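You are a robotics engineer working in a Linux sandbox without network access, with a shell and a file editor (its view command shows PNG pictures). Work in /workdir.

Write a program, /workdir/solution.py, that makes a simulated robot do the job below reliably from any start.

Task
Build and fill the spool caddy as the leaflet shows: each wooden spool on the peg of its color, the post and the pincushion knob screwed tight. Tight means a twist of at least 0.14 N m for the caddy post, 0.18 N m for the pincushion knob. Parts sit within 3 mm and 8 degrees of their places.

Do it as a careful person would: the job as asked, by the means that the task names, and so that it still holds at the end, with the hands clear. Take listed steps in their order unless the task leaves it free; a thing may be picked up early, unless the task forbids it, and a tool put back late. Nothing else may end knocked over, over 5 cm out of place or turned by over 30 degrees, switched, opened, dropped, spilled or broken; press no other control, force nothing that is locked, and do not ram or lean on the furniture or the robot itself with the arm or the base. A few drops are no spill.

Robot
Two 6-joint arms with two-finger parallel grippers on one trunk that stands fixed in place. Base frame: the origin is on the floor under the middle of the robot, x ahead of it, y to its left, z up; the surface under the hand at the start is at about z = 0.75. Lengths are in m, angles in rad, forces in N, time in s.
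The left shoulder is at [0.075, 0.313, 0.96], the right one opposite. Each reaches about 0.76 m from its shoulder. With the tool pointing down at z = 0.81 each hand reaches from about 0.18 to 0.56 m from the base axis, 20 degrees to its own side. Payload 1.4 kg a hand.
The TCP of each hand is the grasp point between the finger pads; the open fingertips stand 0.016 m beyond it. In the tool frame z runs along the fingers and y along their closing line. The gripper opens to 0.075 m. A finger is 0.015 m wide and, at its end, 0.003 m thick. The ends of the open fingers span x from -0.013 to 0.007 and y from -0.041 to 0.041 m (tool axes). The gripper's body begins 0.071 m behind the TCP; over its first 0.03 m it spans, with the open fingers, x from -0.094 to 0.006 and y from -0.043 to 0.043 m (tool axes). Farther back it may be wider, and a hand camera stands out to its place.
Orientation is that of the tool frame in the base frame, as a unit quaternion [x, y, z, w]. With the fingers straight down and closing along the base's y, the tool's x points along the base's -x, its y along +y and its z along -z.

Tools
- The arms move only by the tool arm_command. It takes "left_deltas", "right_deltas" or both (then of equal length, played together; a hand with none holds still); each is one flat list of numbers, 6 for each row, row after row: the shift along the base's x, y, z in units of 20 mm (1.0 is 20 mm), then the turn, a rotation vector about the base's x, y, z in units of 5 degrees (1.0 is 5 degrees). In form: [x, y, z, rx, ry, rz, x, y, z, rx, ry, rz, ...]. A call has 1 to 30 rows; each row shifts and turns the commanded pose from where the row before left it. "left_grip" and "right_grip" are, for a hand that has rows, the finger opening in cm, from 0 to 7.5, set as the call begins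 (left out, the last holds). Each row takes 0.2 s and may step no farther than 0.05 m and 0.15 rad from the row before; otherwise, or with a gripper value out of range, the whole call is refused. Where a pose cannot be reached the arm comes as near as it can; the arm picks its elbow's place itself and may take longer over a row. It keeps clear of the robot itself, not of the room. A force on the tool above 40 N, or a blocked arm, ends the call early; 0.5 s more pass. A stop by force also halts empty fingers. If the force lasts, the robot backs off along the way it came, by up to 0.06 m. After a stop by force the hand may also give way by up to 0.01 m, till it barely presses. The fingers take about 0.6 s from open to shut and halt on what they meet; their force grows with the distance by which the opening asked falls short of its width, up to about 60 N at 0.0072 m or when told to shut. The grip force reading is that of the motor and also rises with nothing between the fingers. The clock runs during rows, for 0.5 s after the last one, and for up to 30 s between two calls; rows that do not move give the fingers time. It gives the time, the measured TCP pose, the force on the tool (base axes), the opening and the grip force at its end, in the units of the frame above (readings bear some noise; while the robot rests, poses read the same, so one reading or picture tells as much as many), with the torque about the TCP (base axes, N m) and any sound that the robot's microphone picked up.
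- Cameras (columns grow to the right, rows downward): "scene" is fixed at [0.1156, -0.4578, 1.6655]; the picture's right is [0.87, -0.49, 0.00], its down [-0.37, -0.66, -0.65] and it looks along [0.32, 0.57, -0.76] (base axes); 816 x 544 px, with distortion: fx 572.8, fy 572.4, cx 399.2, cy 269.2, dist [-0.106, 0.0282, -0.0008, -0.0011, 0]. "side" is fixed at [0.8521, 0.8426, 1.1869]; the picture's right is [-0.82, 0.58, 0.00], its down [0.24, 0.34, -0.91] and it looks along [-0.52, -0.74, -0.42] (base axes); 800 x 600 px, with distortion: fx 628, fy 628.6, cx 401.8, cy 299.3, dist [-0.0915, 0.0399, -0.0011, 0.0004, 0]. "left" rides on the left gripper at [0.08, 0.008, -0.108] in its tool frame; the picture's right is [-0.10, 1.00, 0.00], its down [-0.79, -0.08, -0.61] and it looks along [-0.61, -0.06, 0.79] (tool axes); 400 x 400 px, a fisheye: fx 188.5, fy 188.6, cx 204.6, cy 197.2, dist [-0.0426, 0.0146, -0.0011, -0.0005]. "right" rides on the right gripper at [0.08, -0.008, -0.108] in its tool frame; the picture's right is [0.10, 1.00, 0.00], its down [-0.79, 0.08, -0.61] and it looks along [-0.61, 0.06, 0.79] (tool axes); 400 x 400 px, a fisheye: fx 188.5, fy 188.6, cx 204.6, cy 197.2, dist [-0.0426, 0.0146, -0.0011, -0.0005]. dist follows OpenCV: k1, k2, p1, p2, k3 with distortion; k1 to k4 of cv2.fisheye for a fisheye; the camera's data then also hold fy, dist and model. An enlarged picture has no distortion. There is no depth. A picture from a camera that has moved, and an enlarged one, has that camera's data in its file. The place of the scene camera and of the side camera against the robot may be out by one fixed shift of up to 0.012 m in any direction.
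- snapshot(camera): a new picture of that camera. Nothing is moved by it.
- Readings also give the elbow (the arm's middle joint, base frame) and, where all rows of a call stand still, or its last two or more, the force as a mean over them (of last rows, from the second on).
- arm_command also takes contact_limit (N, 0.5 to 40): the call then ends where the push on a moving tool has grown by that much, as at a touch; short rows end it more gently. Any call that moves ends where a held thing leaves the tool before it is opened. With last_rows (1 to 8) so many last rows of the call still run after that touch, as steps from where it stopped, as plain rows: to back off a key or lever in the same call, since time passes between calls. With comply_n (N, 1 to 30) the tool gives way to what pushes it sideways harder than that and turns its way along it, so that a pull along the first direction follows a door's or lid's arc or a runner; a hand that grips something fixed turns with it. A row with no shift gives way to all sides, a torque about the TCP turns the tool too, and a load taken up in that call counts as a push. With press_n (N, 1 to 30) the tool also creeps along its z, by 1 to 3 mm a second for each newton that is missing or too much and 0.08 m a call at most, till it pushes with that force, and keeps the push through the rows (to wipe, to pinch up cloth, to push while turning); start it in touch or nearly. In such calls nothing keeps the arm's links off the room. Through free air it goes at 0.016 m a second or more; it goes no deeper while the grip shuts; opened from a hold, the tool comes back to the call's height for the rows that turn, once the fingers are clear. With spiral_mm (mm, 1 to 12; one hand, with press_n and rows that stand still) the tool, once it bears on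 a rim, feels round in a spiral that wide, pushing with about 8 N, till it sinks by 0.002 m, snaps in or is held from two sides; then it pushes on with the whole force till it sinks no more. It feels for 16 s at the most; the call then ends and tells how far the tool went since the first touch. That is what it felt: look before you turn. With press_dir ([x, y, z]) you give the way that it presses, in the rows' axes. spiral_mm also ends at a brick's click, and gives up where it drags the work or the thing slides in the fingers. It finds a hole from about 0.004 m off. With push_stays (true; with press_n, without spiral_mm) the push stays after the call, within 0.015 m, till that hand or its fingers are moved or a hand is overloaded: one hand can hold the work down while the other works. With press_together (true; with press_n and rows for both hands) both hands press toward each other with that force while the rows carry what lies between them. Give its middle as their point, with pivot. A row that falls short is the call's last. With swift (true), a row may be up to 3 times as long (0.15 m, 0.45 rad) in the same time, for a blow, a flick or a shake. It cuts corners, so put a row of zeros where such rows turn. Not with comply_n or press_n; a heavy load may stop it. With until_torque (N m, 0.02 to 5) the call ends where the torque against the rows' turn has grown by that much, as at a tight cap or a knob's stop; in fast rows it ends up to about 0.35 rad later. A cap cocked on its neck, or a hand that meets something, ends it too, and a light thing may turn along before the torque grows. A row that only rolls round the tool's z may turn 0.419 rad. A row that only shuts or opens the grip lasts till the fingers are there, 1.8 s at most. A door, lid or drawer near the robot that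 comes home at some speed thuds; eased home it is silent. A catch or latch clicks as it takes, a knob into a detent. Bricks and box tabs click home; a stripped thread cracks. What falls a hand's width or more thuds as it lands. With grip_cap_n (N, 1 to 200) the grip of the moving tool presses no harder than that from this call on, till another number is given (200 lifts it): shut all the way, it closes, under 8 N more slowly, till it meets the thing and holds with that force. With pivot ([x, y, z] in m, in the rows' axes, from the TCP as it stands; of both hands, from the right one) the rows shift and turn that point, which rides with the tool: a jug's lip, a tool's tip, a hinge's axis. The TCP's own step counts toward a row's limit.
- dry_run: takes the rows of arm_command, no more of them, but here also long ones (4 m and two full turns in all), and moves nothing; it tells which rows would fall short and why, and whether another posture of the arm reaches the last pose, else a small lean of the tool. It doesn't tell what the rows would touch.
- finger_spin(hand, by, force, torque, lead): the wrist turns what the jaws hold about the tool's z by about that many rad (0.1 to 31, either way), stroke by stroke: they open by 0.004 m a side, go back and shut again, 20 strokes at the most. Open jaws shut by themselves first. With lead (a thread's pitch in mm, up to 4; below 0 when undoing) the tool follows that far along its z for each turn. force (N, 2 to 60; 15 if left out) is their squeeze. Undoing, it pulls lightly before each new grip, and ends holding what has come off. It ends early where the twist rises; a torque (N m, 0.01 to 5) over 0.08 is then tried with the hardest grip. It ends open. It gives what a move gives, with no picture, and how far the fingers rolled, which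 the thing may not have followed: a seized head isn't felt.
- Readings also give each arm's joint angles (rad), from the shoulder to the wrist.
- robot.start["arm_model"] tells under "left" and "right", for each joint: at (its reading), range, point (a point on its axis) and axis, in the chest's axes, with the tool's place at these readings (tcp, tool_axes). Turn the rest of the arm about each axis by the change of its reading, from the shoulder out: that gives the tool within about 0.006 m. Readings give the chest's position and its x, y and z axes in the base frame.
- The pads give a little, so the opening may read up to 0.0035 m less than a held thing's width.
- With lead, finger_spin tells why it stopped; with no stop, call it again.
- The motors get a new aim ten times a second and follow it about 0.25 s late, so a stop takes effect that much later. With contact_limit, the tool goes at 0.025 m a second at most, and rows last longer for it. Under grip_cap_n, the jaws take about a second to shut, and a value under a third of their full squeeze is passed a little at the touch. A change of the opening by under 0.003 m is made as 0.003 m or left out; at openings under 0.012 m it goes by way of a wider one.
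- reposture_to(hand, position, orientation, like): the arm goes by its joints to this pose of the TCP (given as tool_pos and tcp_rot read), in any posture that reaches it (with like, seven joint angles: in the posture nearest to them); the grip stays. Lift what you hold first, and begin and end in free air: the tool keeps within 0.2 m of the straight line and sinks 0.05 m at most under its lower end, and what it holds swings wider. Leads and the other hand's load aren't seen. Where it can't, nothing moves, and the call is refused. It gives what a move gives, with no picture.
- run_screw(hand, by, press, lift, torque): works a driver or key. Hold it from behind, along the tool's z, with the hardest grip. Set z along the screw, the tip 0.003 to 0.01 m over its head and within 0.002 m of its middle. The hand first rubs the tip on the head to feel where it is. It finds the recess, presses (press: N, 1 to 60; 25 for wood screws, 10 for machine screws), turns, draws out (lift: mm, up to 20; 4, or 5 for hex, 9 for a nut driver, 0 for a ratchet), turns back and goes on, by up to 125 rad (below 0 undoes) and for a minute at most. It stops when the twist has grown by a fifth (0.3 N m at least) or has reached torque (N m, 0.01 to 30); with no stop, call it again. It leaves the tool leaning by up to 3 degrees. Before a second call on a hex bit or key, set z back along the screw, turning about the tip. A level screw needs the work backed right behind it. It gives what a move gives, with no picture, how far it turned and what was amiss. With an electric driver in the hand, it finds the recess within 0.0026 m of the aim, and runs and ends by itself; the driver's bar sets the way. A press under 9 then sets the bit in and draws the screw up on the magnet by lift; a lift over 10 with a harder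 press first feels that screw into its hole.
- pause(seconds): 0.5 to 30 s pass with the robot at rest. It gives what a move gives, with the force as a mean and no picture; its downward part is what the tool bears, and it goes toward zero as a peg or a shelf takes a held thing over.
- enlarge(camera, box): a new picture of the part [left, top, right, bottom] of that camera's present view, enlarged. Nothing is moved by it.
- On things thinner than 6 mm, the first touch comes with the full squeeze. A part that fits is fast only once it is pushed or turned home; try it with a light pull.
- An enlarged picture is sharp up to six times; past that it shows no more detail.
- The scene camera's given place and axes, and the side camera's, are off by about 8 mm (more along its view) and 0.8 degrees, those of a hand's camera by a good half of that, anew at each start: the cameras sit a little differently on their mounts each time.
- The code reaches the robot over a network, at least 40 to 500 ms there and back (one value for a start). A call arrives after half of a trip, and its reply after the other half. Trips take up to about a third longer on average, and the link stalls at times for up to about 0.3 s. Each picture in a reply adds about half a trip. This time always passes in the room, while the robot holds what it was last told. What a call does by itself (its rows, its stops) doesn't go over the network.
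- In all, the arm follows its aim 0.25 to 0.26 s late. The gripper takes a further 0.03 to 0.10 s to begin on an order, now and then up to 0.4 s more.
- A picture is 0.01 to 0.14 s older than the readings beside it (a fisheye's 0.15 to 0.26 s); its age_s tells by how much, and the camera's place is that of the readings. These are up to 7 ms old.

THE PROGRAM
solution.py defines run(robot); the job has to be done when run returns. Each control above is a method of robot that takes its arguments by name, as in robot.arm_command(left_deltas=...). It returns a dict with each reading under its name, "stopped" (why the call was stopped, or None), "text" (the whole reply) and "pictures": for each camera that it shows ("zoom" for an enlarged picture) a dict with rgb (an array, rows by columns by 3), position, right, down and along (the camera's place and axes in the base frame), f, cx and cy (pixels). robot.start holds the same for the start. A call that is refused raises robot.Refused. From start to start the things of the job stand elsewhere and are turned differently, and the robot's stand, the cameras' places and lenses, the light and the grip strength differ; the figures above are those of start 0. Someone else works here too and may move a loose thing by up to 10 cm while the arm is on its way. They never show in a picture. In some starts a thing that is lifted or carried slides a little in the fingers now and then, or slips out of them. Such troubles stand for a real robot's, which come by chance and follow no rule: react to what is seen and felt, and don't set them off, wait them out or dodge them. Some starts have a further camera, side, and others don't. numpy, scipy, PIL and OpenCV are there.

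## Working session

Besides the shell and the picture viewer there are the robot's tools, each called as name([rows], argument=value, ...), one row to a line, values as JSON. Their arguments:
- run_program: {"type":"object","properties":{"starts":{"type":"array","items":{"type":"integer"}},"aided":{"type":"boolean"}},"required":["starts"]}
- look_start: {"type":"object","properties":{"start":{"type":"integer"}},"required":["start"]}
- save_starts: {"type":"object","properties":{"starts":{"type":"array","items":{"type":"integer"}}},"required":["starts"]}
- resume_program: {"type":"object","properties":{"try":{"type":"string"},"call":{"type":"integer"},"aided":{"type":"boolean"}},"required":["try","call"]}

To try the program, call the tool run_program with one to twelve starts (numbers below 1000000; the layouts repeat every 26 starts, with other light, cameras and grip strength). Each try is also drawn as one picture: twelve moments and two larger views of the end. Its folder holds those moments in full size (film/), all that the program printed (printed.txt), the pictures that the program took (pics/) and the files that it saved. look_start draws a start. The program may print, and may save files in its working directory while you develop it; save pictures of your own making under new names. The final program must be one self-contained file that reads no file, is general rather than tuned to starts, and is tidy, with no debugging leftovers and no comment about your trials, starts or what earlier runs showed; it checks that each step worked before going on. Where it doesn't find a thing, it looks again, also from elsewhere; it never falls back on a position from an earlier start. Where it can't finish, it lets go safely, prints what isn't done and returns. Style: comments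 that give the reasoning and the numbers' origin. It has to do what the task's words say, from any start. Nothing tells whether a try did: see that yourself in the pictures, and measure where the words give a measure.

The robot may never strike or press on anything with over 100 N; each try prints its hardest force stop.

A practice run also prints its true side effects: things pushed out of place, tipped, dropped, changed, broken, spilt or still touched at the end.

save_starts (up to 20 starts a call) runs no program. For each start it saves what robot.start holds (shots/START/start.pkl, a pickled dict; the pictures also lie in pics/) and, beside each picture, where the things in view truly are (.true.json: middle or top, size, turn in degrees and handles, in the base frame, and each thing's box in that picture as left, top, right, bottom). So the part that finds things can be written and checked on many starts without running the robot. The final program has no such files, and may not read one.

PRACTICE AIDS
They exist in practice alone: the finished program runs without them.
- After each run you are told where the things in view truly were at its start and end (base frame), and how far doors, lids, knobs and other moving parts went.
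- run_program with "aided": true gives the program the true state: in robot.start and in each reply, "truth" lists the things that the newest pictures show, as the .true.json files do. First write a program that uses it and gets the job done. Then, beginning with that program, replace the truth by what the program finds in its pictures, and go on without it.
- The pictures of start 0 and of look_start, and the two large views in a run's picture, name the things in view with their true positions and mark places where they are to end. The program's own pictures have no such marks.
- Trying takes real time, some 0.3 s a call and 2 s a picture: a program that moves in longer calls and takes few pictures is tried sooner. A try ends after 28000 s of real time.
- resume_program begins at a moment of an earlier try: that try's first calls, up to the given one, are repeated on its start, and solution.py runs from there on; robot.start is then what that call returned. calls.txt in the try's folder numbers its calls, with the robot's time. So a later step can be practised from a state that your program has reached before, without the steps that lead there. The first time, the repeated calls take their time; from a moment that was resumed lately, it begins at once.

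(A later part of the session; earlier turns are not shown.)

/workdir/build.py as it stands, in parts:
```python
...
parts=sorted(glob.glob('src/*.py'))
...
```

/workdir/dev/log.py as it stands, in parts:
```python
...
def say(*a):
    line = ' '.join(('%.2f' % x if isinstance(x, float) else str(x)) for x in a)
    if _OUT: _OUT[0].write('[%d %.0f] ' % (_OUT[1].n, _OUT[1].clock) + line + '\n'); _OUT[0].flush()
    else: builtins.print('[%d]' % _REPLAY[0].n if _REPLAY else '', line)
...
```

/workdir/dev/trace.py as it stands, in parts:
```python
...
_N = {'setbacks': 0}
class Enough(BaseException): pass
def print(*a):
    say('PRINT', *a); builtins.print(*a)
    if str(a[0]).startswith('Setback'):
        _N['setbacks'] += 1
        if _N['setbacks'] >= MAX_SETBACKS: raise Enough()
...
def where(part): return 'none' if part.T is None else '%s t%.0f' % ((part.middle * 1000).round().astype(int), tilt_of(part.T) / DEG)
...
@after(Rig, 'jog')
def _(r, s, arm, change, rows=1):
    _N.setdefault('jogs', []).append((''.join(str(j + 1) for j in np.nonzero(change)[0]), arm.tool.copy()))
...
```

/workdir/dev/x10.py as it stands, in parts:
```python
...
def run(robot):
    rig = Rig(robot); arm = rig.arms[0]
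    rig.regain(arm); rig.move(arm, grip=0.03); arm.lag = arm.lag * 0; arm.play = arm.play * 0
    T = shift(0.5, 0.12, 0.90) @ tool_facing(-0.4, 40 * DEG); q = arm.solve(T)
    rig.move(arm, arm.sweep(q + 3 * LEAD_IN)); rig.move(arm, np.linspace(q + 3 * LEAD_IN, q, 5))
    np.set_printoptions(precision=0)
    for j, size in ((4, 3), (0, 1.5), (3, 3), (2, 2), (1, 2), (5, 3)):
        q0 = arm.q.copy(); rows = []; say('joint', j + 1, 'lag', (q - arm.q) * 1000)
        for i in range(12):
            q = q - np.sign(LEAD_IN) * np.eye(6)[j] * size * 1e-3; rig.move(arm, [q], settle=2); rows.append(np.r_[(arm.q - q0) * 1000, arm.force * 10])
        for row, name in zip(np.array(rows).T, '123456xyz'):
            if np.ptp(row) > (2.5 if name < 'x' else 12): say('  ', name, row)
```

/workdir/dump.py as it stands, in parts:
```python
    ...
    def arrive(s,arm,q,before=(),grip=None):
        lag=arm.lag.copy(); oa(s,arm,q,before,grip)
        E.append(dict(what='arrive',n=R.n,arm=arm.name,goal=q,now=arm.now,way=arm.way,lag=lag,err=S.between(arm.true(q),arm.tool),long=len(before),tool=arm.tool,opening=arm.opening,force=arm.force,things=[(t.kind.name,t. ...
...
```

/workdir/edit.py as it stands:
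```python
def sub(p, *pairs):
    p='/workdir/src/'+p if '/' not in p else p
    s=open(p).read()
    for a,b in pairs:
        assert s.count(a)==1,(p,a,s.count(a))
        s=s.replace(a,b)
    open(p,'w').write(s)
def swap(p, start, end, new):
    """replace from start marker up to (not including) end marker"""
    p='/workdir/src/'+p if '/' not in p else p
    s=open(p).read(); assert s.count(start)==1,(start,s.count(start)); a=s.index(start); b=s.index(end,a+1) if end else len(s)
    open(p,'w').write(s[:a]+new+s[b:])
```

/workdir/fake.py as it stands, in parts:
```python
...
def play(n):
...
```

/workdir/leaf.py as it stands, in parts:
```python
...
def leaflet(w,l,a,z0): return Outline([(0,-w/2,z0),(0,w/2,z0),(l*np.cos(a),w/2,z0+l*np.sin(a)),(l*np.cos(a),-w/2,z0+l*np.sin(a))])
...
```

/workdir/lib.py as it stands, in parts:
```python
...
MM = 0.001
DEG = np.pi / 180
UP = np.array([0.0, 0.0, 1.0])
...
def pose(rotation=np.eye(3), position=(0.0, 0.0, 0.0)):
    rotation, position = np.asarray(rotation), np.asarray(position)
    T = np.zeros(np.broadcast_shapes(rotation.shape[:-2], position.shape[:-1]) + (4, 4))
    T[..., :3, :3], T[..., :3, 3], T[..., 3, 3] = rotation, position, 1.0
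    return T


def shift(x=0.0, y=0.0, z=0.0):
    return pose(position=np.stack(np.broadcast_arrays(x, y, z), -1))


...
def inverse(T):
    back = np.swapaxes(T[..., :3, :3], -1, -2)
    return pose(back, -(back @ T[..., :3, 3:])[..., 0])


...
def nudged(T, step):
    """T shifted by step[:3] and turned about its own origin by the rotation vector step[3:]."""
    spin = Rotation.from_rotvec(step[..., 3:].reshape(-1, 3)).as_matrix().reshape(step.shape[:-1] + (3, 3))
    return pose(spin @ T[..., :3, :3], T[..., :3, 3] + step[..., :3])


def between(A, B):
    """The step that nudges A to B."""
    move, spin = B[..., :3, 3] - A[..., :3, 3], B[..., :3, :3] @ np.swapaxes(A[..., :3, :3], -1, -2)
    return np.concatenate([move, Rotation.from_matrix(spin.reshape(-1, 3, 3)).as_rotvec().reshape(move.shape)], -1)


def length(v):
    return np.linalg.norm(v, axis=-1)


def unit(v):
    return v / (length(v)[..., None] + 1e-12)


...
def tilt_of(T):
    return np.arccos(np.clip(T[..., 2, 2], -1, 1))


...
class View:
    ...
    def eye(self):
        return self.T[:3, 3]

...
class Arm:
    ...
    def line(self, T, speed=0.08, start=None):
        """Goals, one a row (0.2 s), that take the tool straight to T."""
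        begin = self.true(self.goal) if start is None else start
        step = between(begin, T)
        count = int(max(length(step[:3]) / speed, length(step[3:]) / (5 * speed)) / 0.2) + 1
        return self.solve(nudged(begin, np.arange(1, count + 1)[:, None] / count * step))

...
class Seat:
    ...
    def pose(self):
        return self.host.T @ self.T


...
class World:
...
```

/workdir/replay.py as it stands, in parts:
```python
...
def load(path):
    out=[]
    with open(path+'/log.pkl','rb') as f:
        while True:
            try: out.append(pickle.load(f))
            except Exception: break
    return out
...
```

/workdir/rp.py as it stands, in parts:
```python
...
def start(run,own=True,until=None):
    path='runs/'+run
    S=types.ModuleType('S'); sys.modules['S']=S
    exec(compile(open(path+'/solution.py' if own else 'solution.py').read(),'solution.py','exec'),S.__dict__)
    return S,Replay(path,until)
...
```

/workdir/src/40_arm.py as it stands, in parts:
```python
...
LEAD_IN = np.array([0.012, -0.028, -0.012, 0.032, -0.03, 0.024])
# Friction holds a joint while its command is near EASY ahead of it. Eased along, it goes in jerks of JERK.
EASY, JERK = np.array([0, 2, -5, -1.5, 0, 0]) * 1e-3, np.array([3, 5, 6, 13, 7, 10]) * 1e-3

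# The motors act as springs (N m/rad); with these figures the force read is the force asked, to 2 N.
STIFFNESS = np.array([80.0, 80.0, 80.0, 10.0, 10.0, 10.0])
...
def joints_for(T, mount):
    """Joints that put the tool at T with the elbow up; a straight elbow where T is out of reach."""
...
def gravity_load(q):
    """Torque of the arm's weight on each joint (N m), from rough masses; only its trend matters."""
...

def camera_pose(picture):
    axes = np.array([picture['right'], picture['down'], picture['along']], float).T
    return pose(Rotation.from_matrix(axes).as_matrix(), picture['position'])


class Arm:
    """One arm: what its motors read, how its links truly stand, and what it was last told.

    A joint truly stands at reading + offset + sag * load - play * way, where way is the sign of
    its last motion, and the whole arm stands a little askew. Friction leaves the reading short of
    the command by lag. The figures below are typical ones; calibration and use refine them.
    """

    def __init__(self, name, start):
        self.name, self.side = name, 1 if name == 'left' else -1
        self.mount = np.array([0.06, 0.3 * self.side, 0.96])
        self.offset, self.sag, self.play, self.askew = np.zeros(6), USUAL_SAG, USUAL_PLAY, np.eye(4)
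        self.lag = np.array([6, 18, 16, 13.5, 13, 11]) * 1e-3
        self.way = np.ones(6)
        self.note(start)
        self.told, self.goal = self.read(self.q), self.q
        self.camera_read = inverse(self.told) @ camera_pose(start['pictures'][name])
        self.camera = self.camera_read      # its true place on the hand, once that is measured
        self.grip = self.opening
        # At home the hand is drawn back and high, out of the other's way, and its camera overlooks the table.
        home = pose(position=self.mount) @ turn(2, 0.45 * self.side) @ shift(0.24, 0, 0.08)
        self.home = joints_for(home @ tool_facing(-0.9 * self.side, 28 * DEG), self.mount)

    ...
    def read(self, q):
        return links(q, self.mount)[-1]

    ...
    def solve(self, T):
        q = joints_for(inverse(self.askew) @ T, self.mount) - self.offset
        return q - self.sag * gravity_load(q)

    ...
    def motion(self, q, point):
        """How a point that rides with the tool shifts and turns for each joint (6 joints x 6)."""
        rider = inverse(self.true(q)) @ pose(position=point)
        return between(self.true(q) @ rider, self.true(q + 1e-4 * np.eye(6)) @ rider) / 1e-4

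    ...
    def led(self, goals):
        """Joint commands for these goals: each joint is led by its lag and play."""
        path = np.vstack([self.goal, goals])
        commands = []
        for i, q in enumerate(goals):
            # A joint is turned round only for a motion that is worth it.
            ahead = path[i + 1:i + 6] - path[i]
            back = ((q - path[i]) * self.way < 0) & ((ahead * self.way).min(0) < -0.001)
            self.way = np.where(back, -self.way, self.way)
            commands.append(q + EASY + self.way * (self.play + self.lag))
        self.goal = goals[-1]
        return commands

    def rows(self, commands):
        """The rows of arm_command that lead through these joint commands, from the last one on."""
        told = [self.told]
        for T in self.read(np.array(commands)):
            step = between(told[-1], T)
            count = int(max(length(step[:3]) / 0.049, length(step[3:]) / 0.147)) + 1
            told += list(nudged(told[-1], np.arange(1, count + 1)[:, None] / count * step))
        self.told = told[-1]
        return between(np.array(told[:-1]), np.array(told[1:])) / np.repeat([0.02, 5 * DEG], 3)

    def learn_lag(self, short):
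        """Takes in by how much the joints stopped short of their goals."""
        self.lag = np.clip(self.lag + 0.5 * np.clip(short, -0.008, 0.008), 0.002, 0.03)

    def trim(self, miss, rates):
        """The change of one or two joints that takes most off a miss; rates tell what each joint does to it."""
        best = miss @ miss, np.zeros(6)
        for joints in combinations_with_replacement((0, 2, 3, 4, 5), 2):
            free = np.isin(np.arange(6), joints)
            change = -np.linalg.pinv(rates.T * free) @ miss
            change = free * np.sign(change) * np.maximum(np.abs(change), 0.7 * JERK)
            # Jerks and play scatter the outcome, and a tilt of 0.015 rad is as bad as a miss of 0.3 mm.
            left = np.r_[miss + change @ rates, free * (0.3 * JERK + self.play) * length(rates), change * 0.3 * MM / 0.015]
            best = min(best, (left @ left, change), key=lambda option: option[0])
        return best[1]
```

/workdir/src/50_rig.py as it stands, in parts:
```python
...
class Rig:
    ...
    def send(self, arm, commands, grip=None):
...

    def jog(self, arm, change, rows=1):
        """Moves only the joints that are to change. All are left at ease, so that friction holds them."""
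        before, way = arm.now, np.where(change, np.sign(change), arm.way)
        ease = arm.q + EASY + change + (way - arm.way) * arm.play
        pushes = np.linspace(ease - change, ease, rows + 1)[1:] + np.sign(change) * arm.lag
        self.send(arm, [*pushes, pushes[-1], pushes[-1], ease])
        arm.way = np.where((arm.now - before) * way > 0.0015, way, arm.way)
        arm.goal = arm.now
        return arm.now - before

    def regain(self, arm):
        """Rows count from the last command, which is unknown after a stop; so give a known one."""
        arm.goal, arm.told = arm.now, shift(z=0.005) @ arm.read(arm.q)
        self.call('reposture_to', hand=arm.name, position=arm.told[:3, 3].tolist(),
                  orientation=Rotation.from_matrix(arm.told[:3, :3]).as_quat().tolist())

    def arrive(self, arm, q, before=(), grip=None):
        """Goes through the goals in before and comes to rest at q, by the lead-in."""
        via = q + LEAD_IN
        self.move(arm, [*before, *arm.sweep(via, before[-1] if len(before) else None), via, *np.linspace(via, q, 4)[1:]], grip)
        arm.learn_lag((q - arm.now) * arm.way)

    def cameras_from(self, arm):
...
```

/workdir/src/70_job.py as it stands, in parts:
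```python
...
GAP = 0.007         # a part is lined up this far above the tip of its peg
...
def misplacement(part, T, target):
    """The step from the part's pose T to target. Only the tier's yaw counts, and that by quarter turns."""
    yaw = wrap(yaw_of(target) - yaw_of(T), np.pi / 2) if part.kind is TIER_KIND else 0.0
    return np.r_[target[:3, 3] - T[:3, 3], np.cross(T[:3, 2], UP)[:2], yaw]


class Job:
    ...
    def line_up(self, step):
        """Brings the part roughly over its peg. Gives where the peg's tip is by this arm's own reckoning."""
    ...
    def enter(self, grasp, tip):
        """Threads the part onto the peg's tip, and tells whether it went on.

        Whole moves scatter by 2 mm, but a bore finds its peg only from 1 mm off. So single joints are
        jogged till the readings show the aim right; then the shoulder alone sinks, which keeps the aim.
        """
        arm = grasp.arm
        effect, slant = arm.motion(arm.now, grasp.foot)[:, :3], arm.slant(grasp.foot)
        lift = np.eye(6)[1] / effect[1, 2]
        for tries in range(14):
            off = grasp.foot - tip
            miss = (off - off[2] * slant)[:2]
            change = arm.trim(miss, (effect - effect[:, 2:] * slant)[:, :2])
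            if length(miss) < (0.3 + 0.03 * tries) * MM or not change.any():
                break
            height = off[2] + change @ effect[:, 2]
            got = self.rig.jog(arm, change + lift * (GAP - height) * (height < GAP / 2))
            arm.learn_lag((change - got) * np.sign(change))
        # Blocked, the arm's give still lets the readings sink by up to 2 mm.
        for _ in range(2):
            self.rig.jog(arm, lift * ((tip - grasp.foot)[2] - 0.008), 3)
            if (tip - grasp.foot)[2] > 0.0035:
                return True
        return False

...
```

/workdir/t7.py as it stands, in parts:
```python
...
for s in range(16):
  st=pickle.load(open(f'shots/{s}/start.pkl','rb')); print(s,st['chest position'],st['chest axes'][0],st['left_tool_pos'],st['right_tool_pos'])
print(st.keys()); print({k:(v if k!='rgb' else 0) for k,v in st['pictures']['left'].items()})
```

View /workdir/v/lag.png

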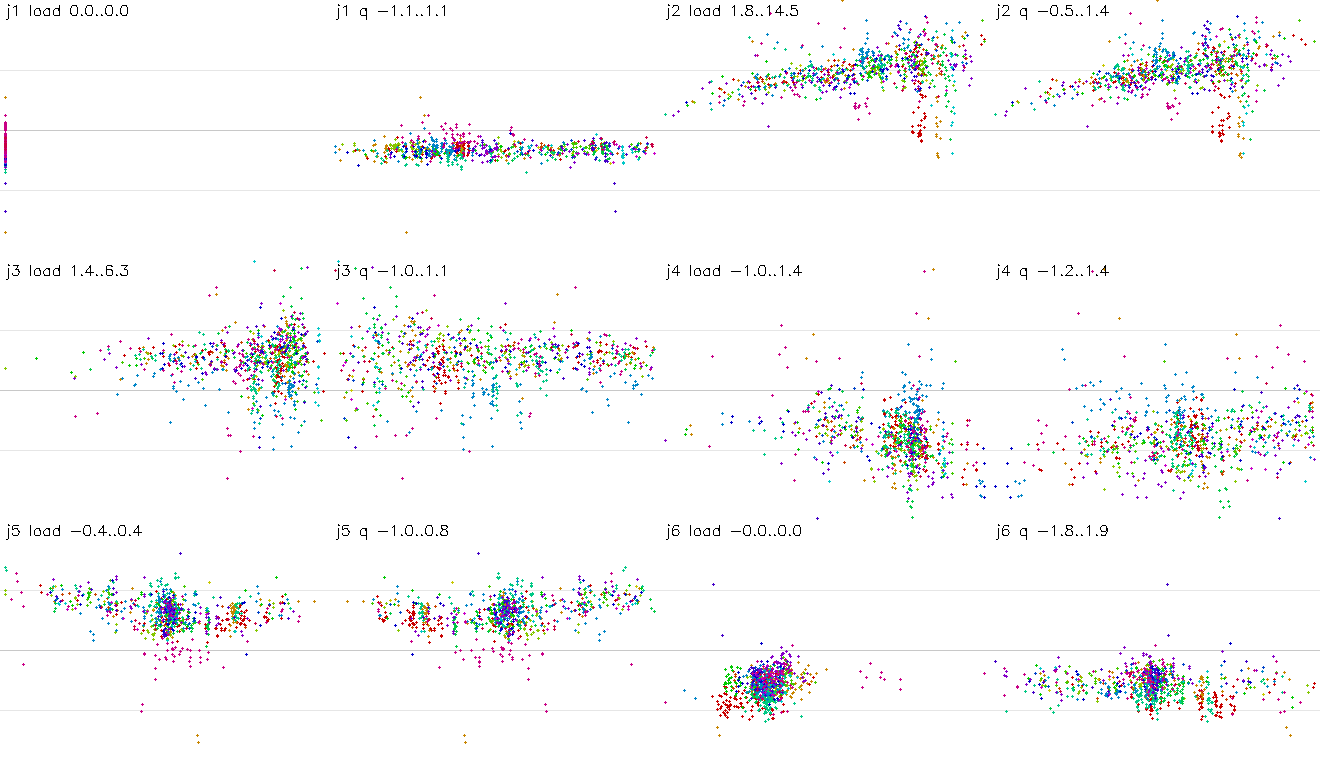

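```bash
cd /workdir; cat > /tmp/a18.py <<'EOF'
import sys,pickle,numpy as np
sys.path.insert(0,'/workdir')
from lib import *
np.set_printoptions(precision=1,suppress=True,linewidth=200)
ALL=pickle.load(open('/tmp/ALL.pkl','rb'))
import cv2
ims=[]
for j in range(6):
    X=[]
    for i,(key,o) in enumerate(ALL.items()):
        for e in o:
            c=e['cmd'][:,j]
            if len(c)<6 or np.abs(e['cmd'][-1]-e['cmd'][-3]).max()>1e-6: continue
            w=np.sign(c[-3]-c[-4]); tr=c[-3]-c[-6]
            if tr*w<0.008 or abs(c[-3]-c[-4])>0.05 or abs(c[-3]-c[-4])<0.002: continue
            X.append((w,e['load'][j],(c[-1]-e['q'][j])*1000,i,e['arr']))
    X=np.array(X); w,l,d=X[:,:3].T
    A=np.c_[np.ones_like(w),l,w,w*np.abs(l)]
    r=least_squares(lambda x:np.r_[A@x-d,0.02*x],np.zeros(4),loss='soft_l1',f_scale=2); res=d-A@r.x
    per=[np.median((res*w)[(X[:,3]==i)&(X[:,4]>0)]) for i in range(len(ALL))]
    print('j%d'%(j+1),(w>0).sum(),(w<0).sum(),'bias,load,fric,fric*load',r.x.round(2).tolist(),'mad %.1f'%(1.48*np.median(np.abs(res))),'per arm',np.round(per).astype(int))
    im=np.full((300,400,3),255,np.uint8); cv2.line(im,(0,150),(400,150),(200,200,200))
    for y in 90,210: cv2.line(im,(0,y),(400,y),(230,230,230))
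    for a,b,c,_,arr in X: cv2.circle(im,(int(5+390*(b-l.min())/(np.ptp(l)+1e-6)),int(150-3*c)),1,(0,0,255) if a>0 else (255,0,0),-1)
    cv2.putText(im,'j%d load %.1f..%.1f'%(j+1,l.min(),l.max()),(5,15),0,0.5,(0,0,0)); ims.append(im)
cv2.imwrite('/workdir/v/lag.png',np.hstack(ims[1:4]))
EOF
OMP_NUM_THREADS=1 python3 /tmp/a18.py
```

```text
j1 3 851 bias,load,fric,fric*load [2.25, 0.0, 8.84, 0.0] mad 1.9 per arm [ 0 -1  0 -1 -1 -1  1  0  2  0  0  0  1  0  0  1 -3 -2]
j2 899 227 bias,load,fric,fric*load [1.55, -0.43, 8.43, 1.46] mad 4.1 per arm [-1 -1  1  0 -2  0  1 -1  1 -1  3  1 -1 -1 -2 -1 -1 -1]
j3 875 241 bias,load,fric,fric*load [2.56, -1.46, 4.95, 2.03] mad 6.2 per arm [ 0  3  0  2  3 -1 -1  4 -2  1 -9  0  1  1  3  3 -1  4]
j4 195 877 bias,load,fric,fric*load [1.23, -2.02, 10.26, 7.77] mad 7.0 per arm [ -1   4   1  -3   3   0   1   2  -1   4 -11  -3   0  -2   7   2  -4   3]
j5 851 3 bias,load,fric,fric*load [-1.86, -11.17, 13.27, 13.14] mad 4.1 per arm [ -2   1   1   1  -3   2   2  -2   3   0   0  -1   0   2   1  -1 -10  -4]
j6 0 851 bias,load,fric,fric*load [-5.79, 301.46, 5.79, 45.3] mad 4.4 per arm [ 5 -1 -1  1  0 -3 -2  2  5 -1  0 -4 -3 -2 -4 -2 -2 -1]
```

View /workdir/v/lag.png

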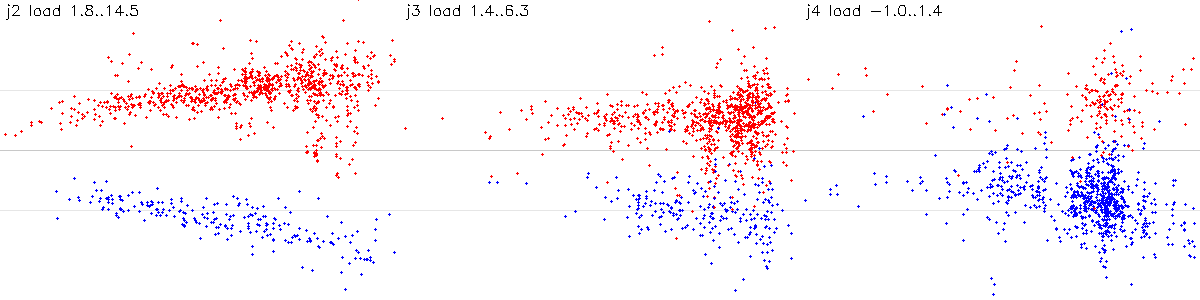

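```bash
cd /workdir; cp -r src bak/src_c8a; cat edit.py; cat > /tmp/e1.py <<'EOF'
from edit import *
sub('src/40_arm.py',
("""# Friction holds a joint while its command is near EASY ahead of it. Eased along, it goes in jerks of JERK.
EASY, JERK = np.array([0, 2, -5, -1.5, 0, 0]) * 1e-3, np.array([3, 5, 6, 13, 7, 10]) * 1e-3
""",
"""# Commands less readings at rest (rad): a joint droops by DROOP for each N m of load, and friction stops it
# short by FRICTION, and by DRAG more for each N m. Eased along, it goes in jerks of JERK.
DROOP, FRICTION = np.array([0, 0.3, 0.95, 1, 9, 0]) * 1e-3, np.array([6.5, 8.4, 5, 10.3, 11.4, 11.5]) * 1e-3
DRAG, JERK = np.array([0, 1.46, 2, 7.8, 11, 0]) * 1e-3, np.array([3, 5, 6, 13, 7, 10]) * 1e-3
"""),
("""def camera_pose(picture):""",
'''def lead(q, way):
    """How far a command has to be ahead of the joints q to move them this way (1 or -1), or to leave them at ease (0)."""
    load = gravity_load(q)
    return way * (FRICTION + DRAG * np.abs(load)) - DROOP * load


def camera_pose(picture):'''),
("""    A joint truly stands at reading + offset + sag * load - play * way, where way is the sign of
    its last motion, and the whole arm stands a little askew. Friction leaves the reading short of
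    the command by lag. The figures below are typical ones; calibration and use refine them.
""",
"""    A joint truly stands at reading + offset + sag * load - play * way, where way, from -1 to 1, tells
    which flank of the gear bears. The whole arm stands a little askew. Calibration finds these figures.
"""),
("""        self.lag = np.array([6, 18, 16, 13.5, 13, 11]) * 1e-3
""",""),
("each joint is led by its lag and play.","each joint is led by its friction and play."),
("""        commands = []
        for i, q in enumerate(goals):""","""        commands, self.way = [], np.where(self.way < 0, -1.0, 1.0)
        for i, q in enumerate(goals):"""),
("q + EASY + self.way * (self.play + self.lag)","q + self.way * self.play + lead(q, self.way)"),
)
swap('src/40_arm.py',"        told = [self.told]\n","    def trim(",'''        rows = []
        for T in self.read(np.array(commands)):
            step = between(self.told, T)
            count = int(max(length(step[:3]) / 0.049, length(step[3:]) / 0.147)) + 1
            # The robot rounds each row to four places; unless that is allowed for, its command drifts off ours.
            rows += [np.round(step / count, 4)] * count
            self.told = nudged(self.told, count * rows[-1])
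        return np.array(rows) / np.repeat([0.02, 5 * DEG], 3)

''')
swap('src/50_rig.py',"    def jog(","    def regain(",'''    def jog(self, arm, change, rows=1):
        """Moves only the joints that are to change. All are left at ease, so that friction holds them."""
        way = np.sign(change)
        goal = arm.q + change + (way - arm.way) * np.abs(way) * arm.play
        pushes = np.linspace(goal - change, goal, rows + 1)[1:] + lead(goal, way)
        self.fumble(arm, [*pushes, pushes[-1], pushes[-1], goal + lead(goal, 0)])

    def fumble(self, arm, commands):
        """Sends commands that move the joints so little that only the readings tell how the gears then bear."""
        before = arm.q
        self.send(arm, commands)
        arm.way = np.clip(arm.way + (arm.q - before) / np.maximum(arm.play, 1e-4), -1, 1)
        arm.goal = arm.now

''')
sub('src/50_rig.py',("        arm.learn_lag((q - arm.now) * arm.way)\n",""))
EOF
PYTHONPATH=. python3 /tmp/e1.py; grep -n "EASY\|\.lag\|learn_lag" src/*.py dev/trace.py fake.py; cat build.py; cat fake.py | head -70
```

```text
def sub(p, *pairs):
    p='/workdir/src/'+p if '/' not in p else p
    s=open(p).read()
    for a,b in pairs:
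        assert s.count(a)==1,(p,a,s.count(a))
        s=s.replace(a,b)
    open(p,'w').write(s)
def swap(p, start, end, new):
    """replace from start marker up to (not including) end marker"""
    p='/workdir/src/'+p if '/' not in p else p
    s=open(p).read(); assert s.count(start)==1,(start,s.count(start)); a=s.index(start); b=s.index(end,a+1) if end else len(s)
    open(p,'w').write(s[:a]+new+s[b:])
src/70_job.py:129:            arm.learn_lag((change - got) * np.sign(change))
fake.py:17:        c=joints_for(s.cmd[a],s.A[a].mount)-EASY; lag=np.array([6,18,16,13.5,13,11])*1e-3+s.rng.normal(0,0.001,6); s.q[a]=np.clip(s.q[a],c-lag,c+lag)
import sys, glob
parts=sorted(glob.glob('src/*.py'))
skip=[a[1:] for a in sys.argv[1:] if a.startswith('-')]
text=''.join(open(p).read() for p in parts if not any(s in p for s in skip))
open('lib.py','w').write(text)
extra=[a for a in sys.argv[1:] if not a.startswith('-')]
open('solution.py','w').write(text+''.join('\n'+open(p).read() for p in extra))
print(len(text.splitlines()),'lines')
# runs the Job logic against a kinematic stand-in (no pictures), to catch coding errors and planning dead ends
import sys,time,pickle,numpy as np
import lib
from lib import *
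import t13
class Fake:
    class Refused(Exception): pass
    def __init__(s,n):
        s.start=pickle.load(open(f'shots/{n}/start.pkl','rb')); s.A={a:Arm(a,s.start) for a in ('left','right')}; s.clock=0; s.calls=0
        s.cmd={a:A.read(A.q) for a,A in s.A.items()}; s.q={a:A.q for a,A in s.A.items()}; s.open={a:0.075 for a in s.A}; s.rng=np.random.default_rng(n)
    def reply(s):
        r={'stopped':None,'text':''}; s.calls+=1; s.clock+=0.8
        for a,A in s.A.items():
            T=A.read(s.q[a]); r.update({a+'_tool_pos':T[:3,3],a+'_tcp_rot':Rotation.from_matrix(T[:3,:3]).as_quat(),a+'_opening':s.open[a],a+'_force':np.zeros(3),a+'_moment':np.zeros(3)})
        return r
    def follow(s,a):
        c=joints_for(s.cmd[a],s.A[a].mount)-EASY; lag=np.array([6,18,16,13.5,13,11])*1e-3+s.rng.normal(0,0.001,6); s.q[a]=np.clip(s.q[a],c-lag,c+lag)
    def reposture_to(s,hand,position,orientation):
        s.cmd[hand]=pose(Rotation.from_quat(orientation).as_matrix(),position); s.follow(hand); return s.reply()
    def arm_command(s,**k):
        for a in s.A:
            if a+'_deltas' in k:
                rows=np.reshape(k[a+'_deltas'],(-1,6))*np.repeat([0.02,5*DEG],3); assert 1<=len(rows)<=30 and length(rows[:,:3]).max()<=0.05 and length(rows[:,3:]).max()<=0.15
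                if a+'_grip' in k:
                    g=k[a+'_grip']/100; p=s.job.rig.arms[a=='right'].tool[:3,3]
                    near=any(length(t.middle-p)<0.04 for t in s.job.world.things())
                    s.open[a]=g+0.009 if near and g<s.open[a]-0.01 and len(rows)<4 else g
                for r in rows: s.cmd[a]=nudged(s.cmd[a],r); s.follow(a); s.clock+=0.2
        return s.reply()
def play(n):
    R=Fake(n); job=R.job=Job(R); w,_=t13.make(n); W=job.world; W.boards,W.leaflet,W.base.T=w.boards,w.leaflet,w.base.T
    for p,o in zip(W.parts,w.parts): p.T=o.T
    L=job.lookout; count=[0]
    def survey():
        for arm in job.rig.arms: job.rig.regain(arm)
        L.park(*job.rig.arms)
    L.survey=survey; L.review=lambda *a:None; L.confirm=lambda *a:True; L.in_hand=lambda arm,part,held:held
    def hunt(p): raise Trouble('unknown')
    L.hunt=hunt
    def gauge(arm,part,seat,held=None): return (arm.tool@held,held) if held is not None else (shift(z=THREAD if part.press and not count[0] else 0)@seat.pose,None)
    L.gauge=gauge
    def locate(names,turned=0.0):
        if turned and turned!=np.pi/2:
            count[0]+=1
            if count[0]>3: W.follow(W.base,W.base.T@turn(2,-turned+3*DEG))
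    L.locate_caddy=locate
    old=job.put_on
    def put_on(step):
        if step.part.press: count[0]=0
        old(step); count[0]+=not step.part.press
    job.put_on=put_on; t=time.time(); job.run(); print(n,'clock %.0f calls %d cpu %.0f'%(R.clock,R.calls,time.time()-t),flush=True)
for n in map(int,sys.argv[1:]): play(n)
```

```bash
cd /workdir; cat > /tmp/e2.py <<'EOF'
from edit import *
swap('src/40_arm.py',"    def trim(",None,'''    def trim(self, miss, rates):
        """The change of one or two joints that takes most off a miss; rates tell what each joint does to it."""
        best = miss @ miss, np.zeros(6)
        for joints in combinations_with_replacement((0, 2, 3, 4, 5), 2):
            free = np.isin(np.arange(6), joints)
            change = -np.linalg.pinv(rates.T * free) @ miss
            change = free * np.sign(change) * np.maximum(np.abs(change), 0.7 * JERK)
            # Jerks scatter the outcome, and so does the play of a joint that is turned round.
            left = np.r_[miss + change @ rates, free * (0.3 * JERK + 0.5 * self.play * (change * self.way < 0)) * length(rates)]
            best = min(best, (left @ left, change), key=lambda option: option[0])
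        return best[1]

''')
sub('src/70_job.py',("""            got = self.rig.jog(arm, change + lift * (GAP - height) * (height < GAP / 2))
            arm.learn_lag((change - got) * np.sign(change))
""","""            self.rig.jog(arm, change + lift * (GAP - height) * (height < GAP / 2))
"""))
sub('fake.py',("c=joints_for(s.cmd[a],s.A[a].mount)-EASY; lag=np.array([6,18,16,13.5,13,11])*1e-3+s.rng.normal(0,0.001,6)","c=joints_for(s.cmd[a],s.A[a].mount); c=c-lead(c,0); lag=lead(c,1)-lead(c,0)+s.rng.normal(0,0.001,6)"),
("def reposture_to(s,hand,position,orientation):","def reposture_to(s,hand,position,orientation,like=None):"))
EOF
PYTHONPATH=. python3 /tmp/e2.py; cat > dev/x12.py <<'EOF'
# peck experiment: how far off may a bore be, with and without a dithered press?
_DATA = []
_MODE = {}
def _peck(self, step):
    part, seat, grasp, arm = step.part, step.seat, step.grasp, step.grasp.arm
    rng = np.random.default_rng(int(abs(arm.q[0]) * 1e5)); t0 = self.rig.robot.clock
    def gauge():
        T, held = self.lookout.gauge(arm, part, seat, grasp.held)
        if T is None: raise Enough()
        grasp.held = held; move = misplacement(part, T, shift(z=seat.peg) @ seat.pose)
        return nudged(arm.tool @ held, move * [1, 1, 1, 1, 1, 0])
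    for k in range(40):
        if self.rig.robot.clock - t0 > _MODE['time']: break
        tip = self.line_up(step); target = pose(np.eye(3), tip); T = arm.tool @ grasp.held
        out = unit((tip - arm.mount) * [1, 1, 0]); R = np.array([out, np.cross(UP, out), UP])
        a = rng.uniform(0, 2 * np.pi); aim = rng.uniform(0, 1.3) * MM * np.array([np.cos(a), np.sin(a), 0]) @ R
        effect, slant = arm.motion(arm.now, grasp.foot), arm.slant(grasp.foot); lift = np.eye(6)[1] / effect[1, 2]
        rates = np.c_[(effect[:, :3] - effect[:, 2:3] * slant)[:, :2], 0.012 * effect[:, 3:5]]
        rec = dict(part=part.kind.name, arm=arm.name, slant=R @ slant, jogs=[], way0=arm.way, q=arm.q, aim=R @ aim)
        tool0 = arm.tool
        for tries in range(5):
            off = grasp.foot - tip - aim; miss = (off - off[2] * slant)[:2]
            change = arm.trim(np.r_[miss, 0.012 * between(tool0, arm.tool)[3:5]], rates)
            height = off[2] + change @ effect[:, 2]
            if length(miss) < 0.35 * MM and height < 6 * MM or not change.any() and height < 6 * MM: break
            change = change + lift * (4 * MM - height) * (abs(height - 4 * MM) > 2 * MM)
            q0, w0 = arm.q, arm.way; self.rig.jog(arm, change); rec['jogs'].append((change, arm.q - q0, w0))
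        def stage(name):
            nonlocal tip
            q, way = arm.q, arm.way; reck = R @ (grasp.foot - tip); h0 = grasp.held; b0 = seat.pose[:3, 3]
            tgt = gauge(); tip = tgt[:3, 3]
            rec[name] = dict(reck=reck, true=R @ (grasp.foot - tip), q=q, q1=arm.q, way=way, swing=between(h0, grasp.held), base=R @ (seat.pose[:3, 3] - b0), lean=R @ between(tgt, arm.tool @ grasp.held)[3:], F=arm.force)
            return rec[name]['true'][2]
        stage('pre')
        self.rig.jog(arm, lift * ((tip - grasp.foot)[2] - _MODE['depth']), 2)
        if stage('touch') > -2 * MM:
            J = arm.motion(arm.now, grasp.foot)[:, :3]; forces = [(0, 0, -3.5)] + [(1.3 * np.cos(b), 1.3 * np.sin(b), -3.5) for b in np.repeat(np.arange(4) * np.pi / 2, 2) + np.pi] + [(0, 0, -3.5)] * 2
            dq = np.array(forces) @ R @ J.T / STIFFNESS
            self.rig.fumble(arm, list(arm.q + dq + lead(arm.q, np.array([0, 1, 1, 0.5, 0, 0])))); self.rig.jog(arm, np.zeros(6))
            stage('bear')
        f = lambda v: ' '.join('%.1f' % x for x in v * 1000)
        say('PECK', k, 'jogs', len(rec['jogs']), *['| %s %s / %s' % (n, f(rec[n]['reck']), f(rec[n]['true'])) for n in ('pre', 'touch', 'bear') if n in rec])
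        _DATA.append(rec); pickle.dump(_DATA, open('pecks.pkl', 'wb'))
        up = nudged(arm.tool @ grasp.held, np.r_[tip + GAP * slant - grasp.foot, -R.T @ rec['bear' if 'bear' in rec else 'touch']['lean']]) @ inverse(grasp.held)
        self.rig.arrive(arm, arm.solve(up), arm.line(shift(z=(tip - grasp.foot)[2] + 0.004) @ arm.tool, 0.04))
    raise Enough()
_put_on = Job.put_on
Job.put_on = lambda s, step: _peck(s, step) if step.part is _MODE['part'](s.world) else _put_on(s, step)
def _ready_for(w, part):
    if 'part' not in _MODE:
        k = int(abs(w.leaflet[0, 3]) * 1e5) % 3; _MODE.update(k=k, time=[560, 560, 380][k], depth=0.005)
        spool = min(w.parts[1:8], key=lambda p: tilt_of(p.T) + length(p.middle - w.base.middle) if p.T is not None else 9)
        _MODE['part'] = lambda w: [w.post, spool, w.tier][k]; say('MODE', k)
    return part is _MODE['part'](w) or _MODE['k'] == 2 and part is w.post
World.ready_for = _ready_for
MAX_SETBACKS, MAX_CLOCK = 3, 1000
EOF
python3 build.py dev/log.py dev/trace.py dev/x12.py; python3 -c "
import ast;ast.parse(open('solution.py').read())"; sed -i 's/^def _(r, s, arm, change, rows=1):/def _(r, s, arm, change, rows=1):/' dev/trace.py; OMP_NUM_THREADS=1 timeout 500 python3 fake.py 0; pkill -f dump.py
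```

```text
2173 lines
Traceback (most recent call last):
  File "/tmp/e2.py", line 19, in <module>
    sub('fake.py',("c=joints_for(s.cmd[a],s.A[a].mount)-EASY; lag=np.array([6,18,16,13.5,13,11])*1e-3+s.rng.normal(0,0.001,6)","c=joints_for(s.cmd[a],s.A[a].mount); c=c-lead(c,0); lag=lead(c,1)-lead(c,0)+s.rng.normal(0,0.001,6)"),
    ~~~^^^^^^^^^^^^^^^^^^^^^^^^^^^^^^^^^^^^^^^^^^^^^^^^^^^^^^^^^^^^^^^^^^^^^^^^^^^^^^^^^^^^^^^^^^^^^^^^^^^^^^^^^^^^^^^^^^^^^^^^^^^^^^^^^^^^^^^^^^^^^^^^^^^^^^^^^^^^^^^^^^^^^^^^^^^^^^^^^^^^^^^^^^^^^^^^^^^^^^^^^^^^^^^^^^^^^^^^^^^^^^^
    ("def reposture_to(s,hand,position,orientation):","def reposture_to(s,hand,position,orientation,like=None):"))
    ^^^^^^^^^^^^^^^^^^^^^^^^^^^^^^^^^^^^^^^^^^^^^^^^^^^^^^^^^^^^^^^^^^^^^^^^^^^^^^^^^^^^^^^^^^^^^^^^^^^^^^^^^^^^^^
  File "/workdir/edit.py", line 3, in sub
    s=open(p).read()
      ~~~~^^^
FileNotFoundError: [Errno 2] No such file or directory: '/workdir/src/fake.py'
Traceback (most recent call last):
  File "/workdir/fake.py", line 52, in <module>
    for n in map(int,sys.argv[1:]): play(n)
                                    ~~~~^^^
  File "/workdir/fake.py", line 51, in play
    job.put_on=put_on; t=time.time(); job.run(); print(n,'clock %.0f calls %d cpu %.0f'%(R.clock,R.calls,time.time()-t),flush=True)
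                                      ~~~~~~~^^
  File "/workdir/lib.py", line 2148, in run
    self.surveyed = self.persist(self.lookout.survey, attempts=3)
                    ~~~~~~~~~~~~^^^^^^^^^^^^^^^^^^^^^^^^^^^^^^^^^
  File "/workdir/lib.py", line 2133, in persist
    task(*arguments)
    ~~~~^^^^^^^^^^^^
  File "/workdir/fake.py", line 35, in survey
    for arm in job.rig.arms: job.rig.regain(arm)
                             ~~~~~~~~~~~~~~^^^^^
  File "/workdir/lib.py", line 1052, in regain
    self.call('reposture_to', hand=arm.name, position=arm.told[:3, 3].tolist(),
    ~~~~~~~~~^^^^^^^^^^^^^^^^^^^^^^^^^^^^^^^^^^^^^^^^^^^^^^^^^^^^^^^^^^^^^^^^^^
  File "/workdir/lib.py", line 1010, in call
    reply = getattr(self.robot, tool)(**arguments)
  File "/workdir/fake.py", line 19, in reposture_to
    s.cmd[hand]=pose(Rotation.from_quat(orientation).as_matrix(),position); s.follow(hand); return s.reply()
                                                                            ~~~~~~~~^^^^^^
  File "/workdir/fake.py", line 17, in follow
    c=joints_for(s.cmd[a],s.A[a].mount)-EASY; lag=np.array([6,18,16,13.5,13,11])*1e-3+s.rng.normal(0,0.001,6); s.q[a]=np.clip(s.q[a],c-lag,c+lag)
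                                        ^^^^
NameError: name 'EASY' is not defined
```

```bash
cd /workdir; cat > /tmp/e3.py <<'EOF'
from edit import *
sub('./fake.py',("c=joints_for(s.cmd[a],s.A[a].mount)-EASY; lag=np.array([6,18,16,13.5,13,11])*1e-3+s.rng.normal(0,0.001,6)","c=joints_for(s.cmd[a],s.A[a].mount); c=c-lead(c,0); lag=lead(c,1)-lead(c,0)+s.rng.normal(0,0.001,6)"),
("def reposture_to(s,hand,position,orientation):","def reposture_to(s,hand,position,orientation,like=None):"))
import pickle
for n in range(16):
    s=pickle.load(open(f'shots/{n}/start.pkl','rb')); print(n,'side' in s['pictures'],s['left_tool_pos'][0],end='; ')
EOF
PYTHONPATH=. python3 /tmp/e3.py;  OMP_NUM_THREADS=1 timeout 500 python3 fake.py 0
```

```text
0 True 0.2352; 1 True 0.2345; 2 True 0.2499; 3 True 0.2593; 4 True 0.2623; 5 True 0.2969; 6 True 0.2338; 7 True 0.1881; 8 True 0.2085; 9 True 0.2223; 10 True 0.2984; 11 True 0.3026; 12 True 0.3181; 13 True 0.2374; 14 True 0.2724; 15 True 0.2317; Setback: the green spool sticks on its peg.
The caddy is built and filled.
0 clock 782 calls 270 cpu 22
```

```bash
cd /workdir; python3 - <<'EOF'
from edit import *
sub('dev/x12.py',("k = int(abs(w.leaflet[0, 3]) * 1e5) % 3;","k = {0.2352: 0, 0.2623: 0, 0.2374: 1, 0.2085: 1, 0.2969: 1, 0.3026: 2, 0.2317: 2, 0.1881: 2}.get(_N['job'].rig.robot.start['left_tool_pos'][0], 0);"),("[560, 560, 380]","[480, 480, 380]"))
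EOF
python3 build.py dev/log.py dev/trace.py dev/x12.py; cat > /tmp/f1.py <<'EOF'
import sys; sys.path.insert(0,'/workdir'); sys.argv=['x']
import fake,lib,builtins,pickle,types
ns=lib.__dict__; ns.update(say=lambda *a:print(*a),pickle=types.SimpleNamespace(dump=lambda *a:None),open=lambda *a:None,Enough=KeyboardInterrupt,_N={})
exec(open('/workdir/dev/x12.py').read(),ns)
old=fake.Job.__init__
def init(s,r): old(s,r); ns['_N']['job']=s
fake.Job.__init__=init
try: fake.play(0)
except KeyboardInterrupt: pass
EOF
OMP_NUM_THREADS=1 python3 /tmp/f1.py | head -8
```

```text
2173 lines
MODE 0
PECK 0 jogs 1 | pre 1.8 0.3 4.0 / 1.8 0.3 4.0 | touch -1.8 0.4 -5.7 / -1.8 0.4 -5.7
PECK 1 jogs 1 | pre 1.3 -0.4 4.1 / 1.3 -0.4 4.1 | touch -2.1 -0.3 -5.3 / -2.1 -0.3 -5.3
PECK 2 jogs 1 | pre 1.8 0.6 3.8 / 1.8 0.6 3.8 | touch -1.6 0.7 -5.7 / -1.6 0.7 -5.7
PECK 3 jogs 1 | pre 0.5 0.3 4.2 / 0.5 0.3 4.2 | touch -2.7 0.3 -4.9 / -2.7 0.3 -4.9
PECK 4 jogs 1 | pre -0.1 0.3 3.8 / -0.1 0.3 3.8 | touch -3.4 0.3 -5.3 / -3.4 0.3 -5.3
PECK 5 jogs 1 | pre 2.3 0.0 3.9 / 2.3 0.0 3.9 | touch -1.1 0.1 -5.4 / -1.1 0.1 -5.4
PECK 6 jogs 1 | pre 1.5 -0.4 3.9 / 1.5 -0.4 3.9 | touch -1.7 -0.4 -5.1 / -1.7 -0.4 -5.1
```

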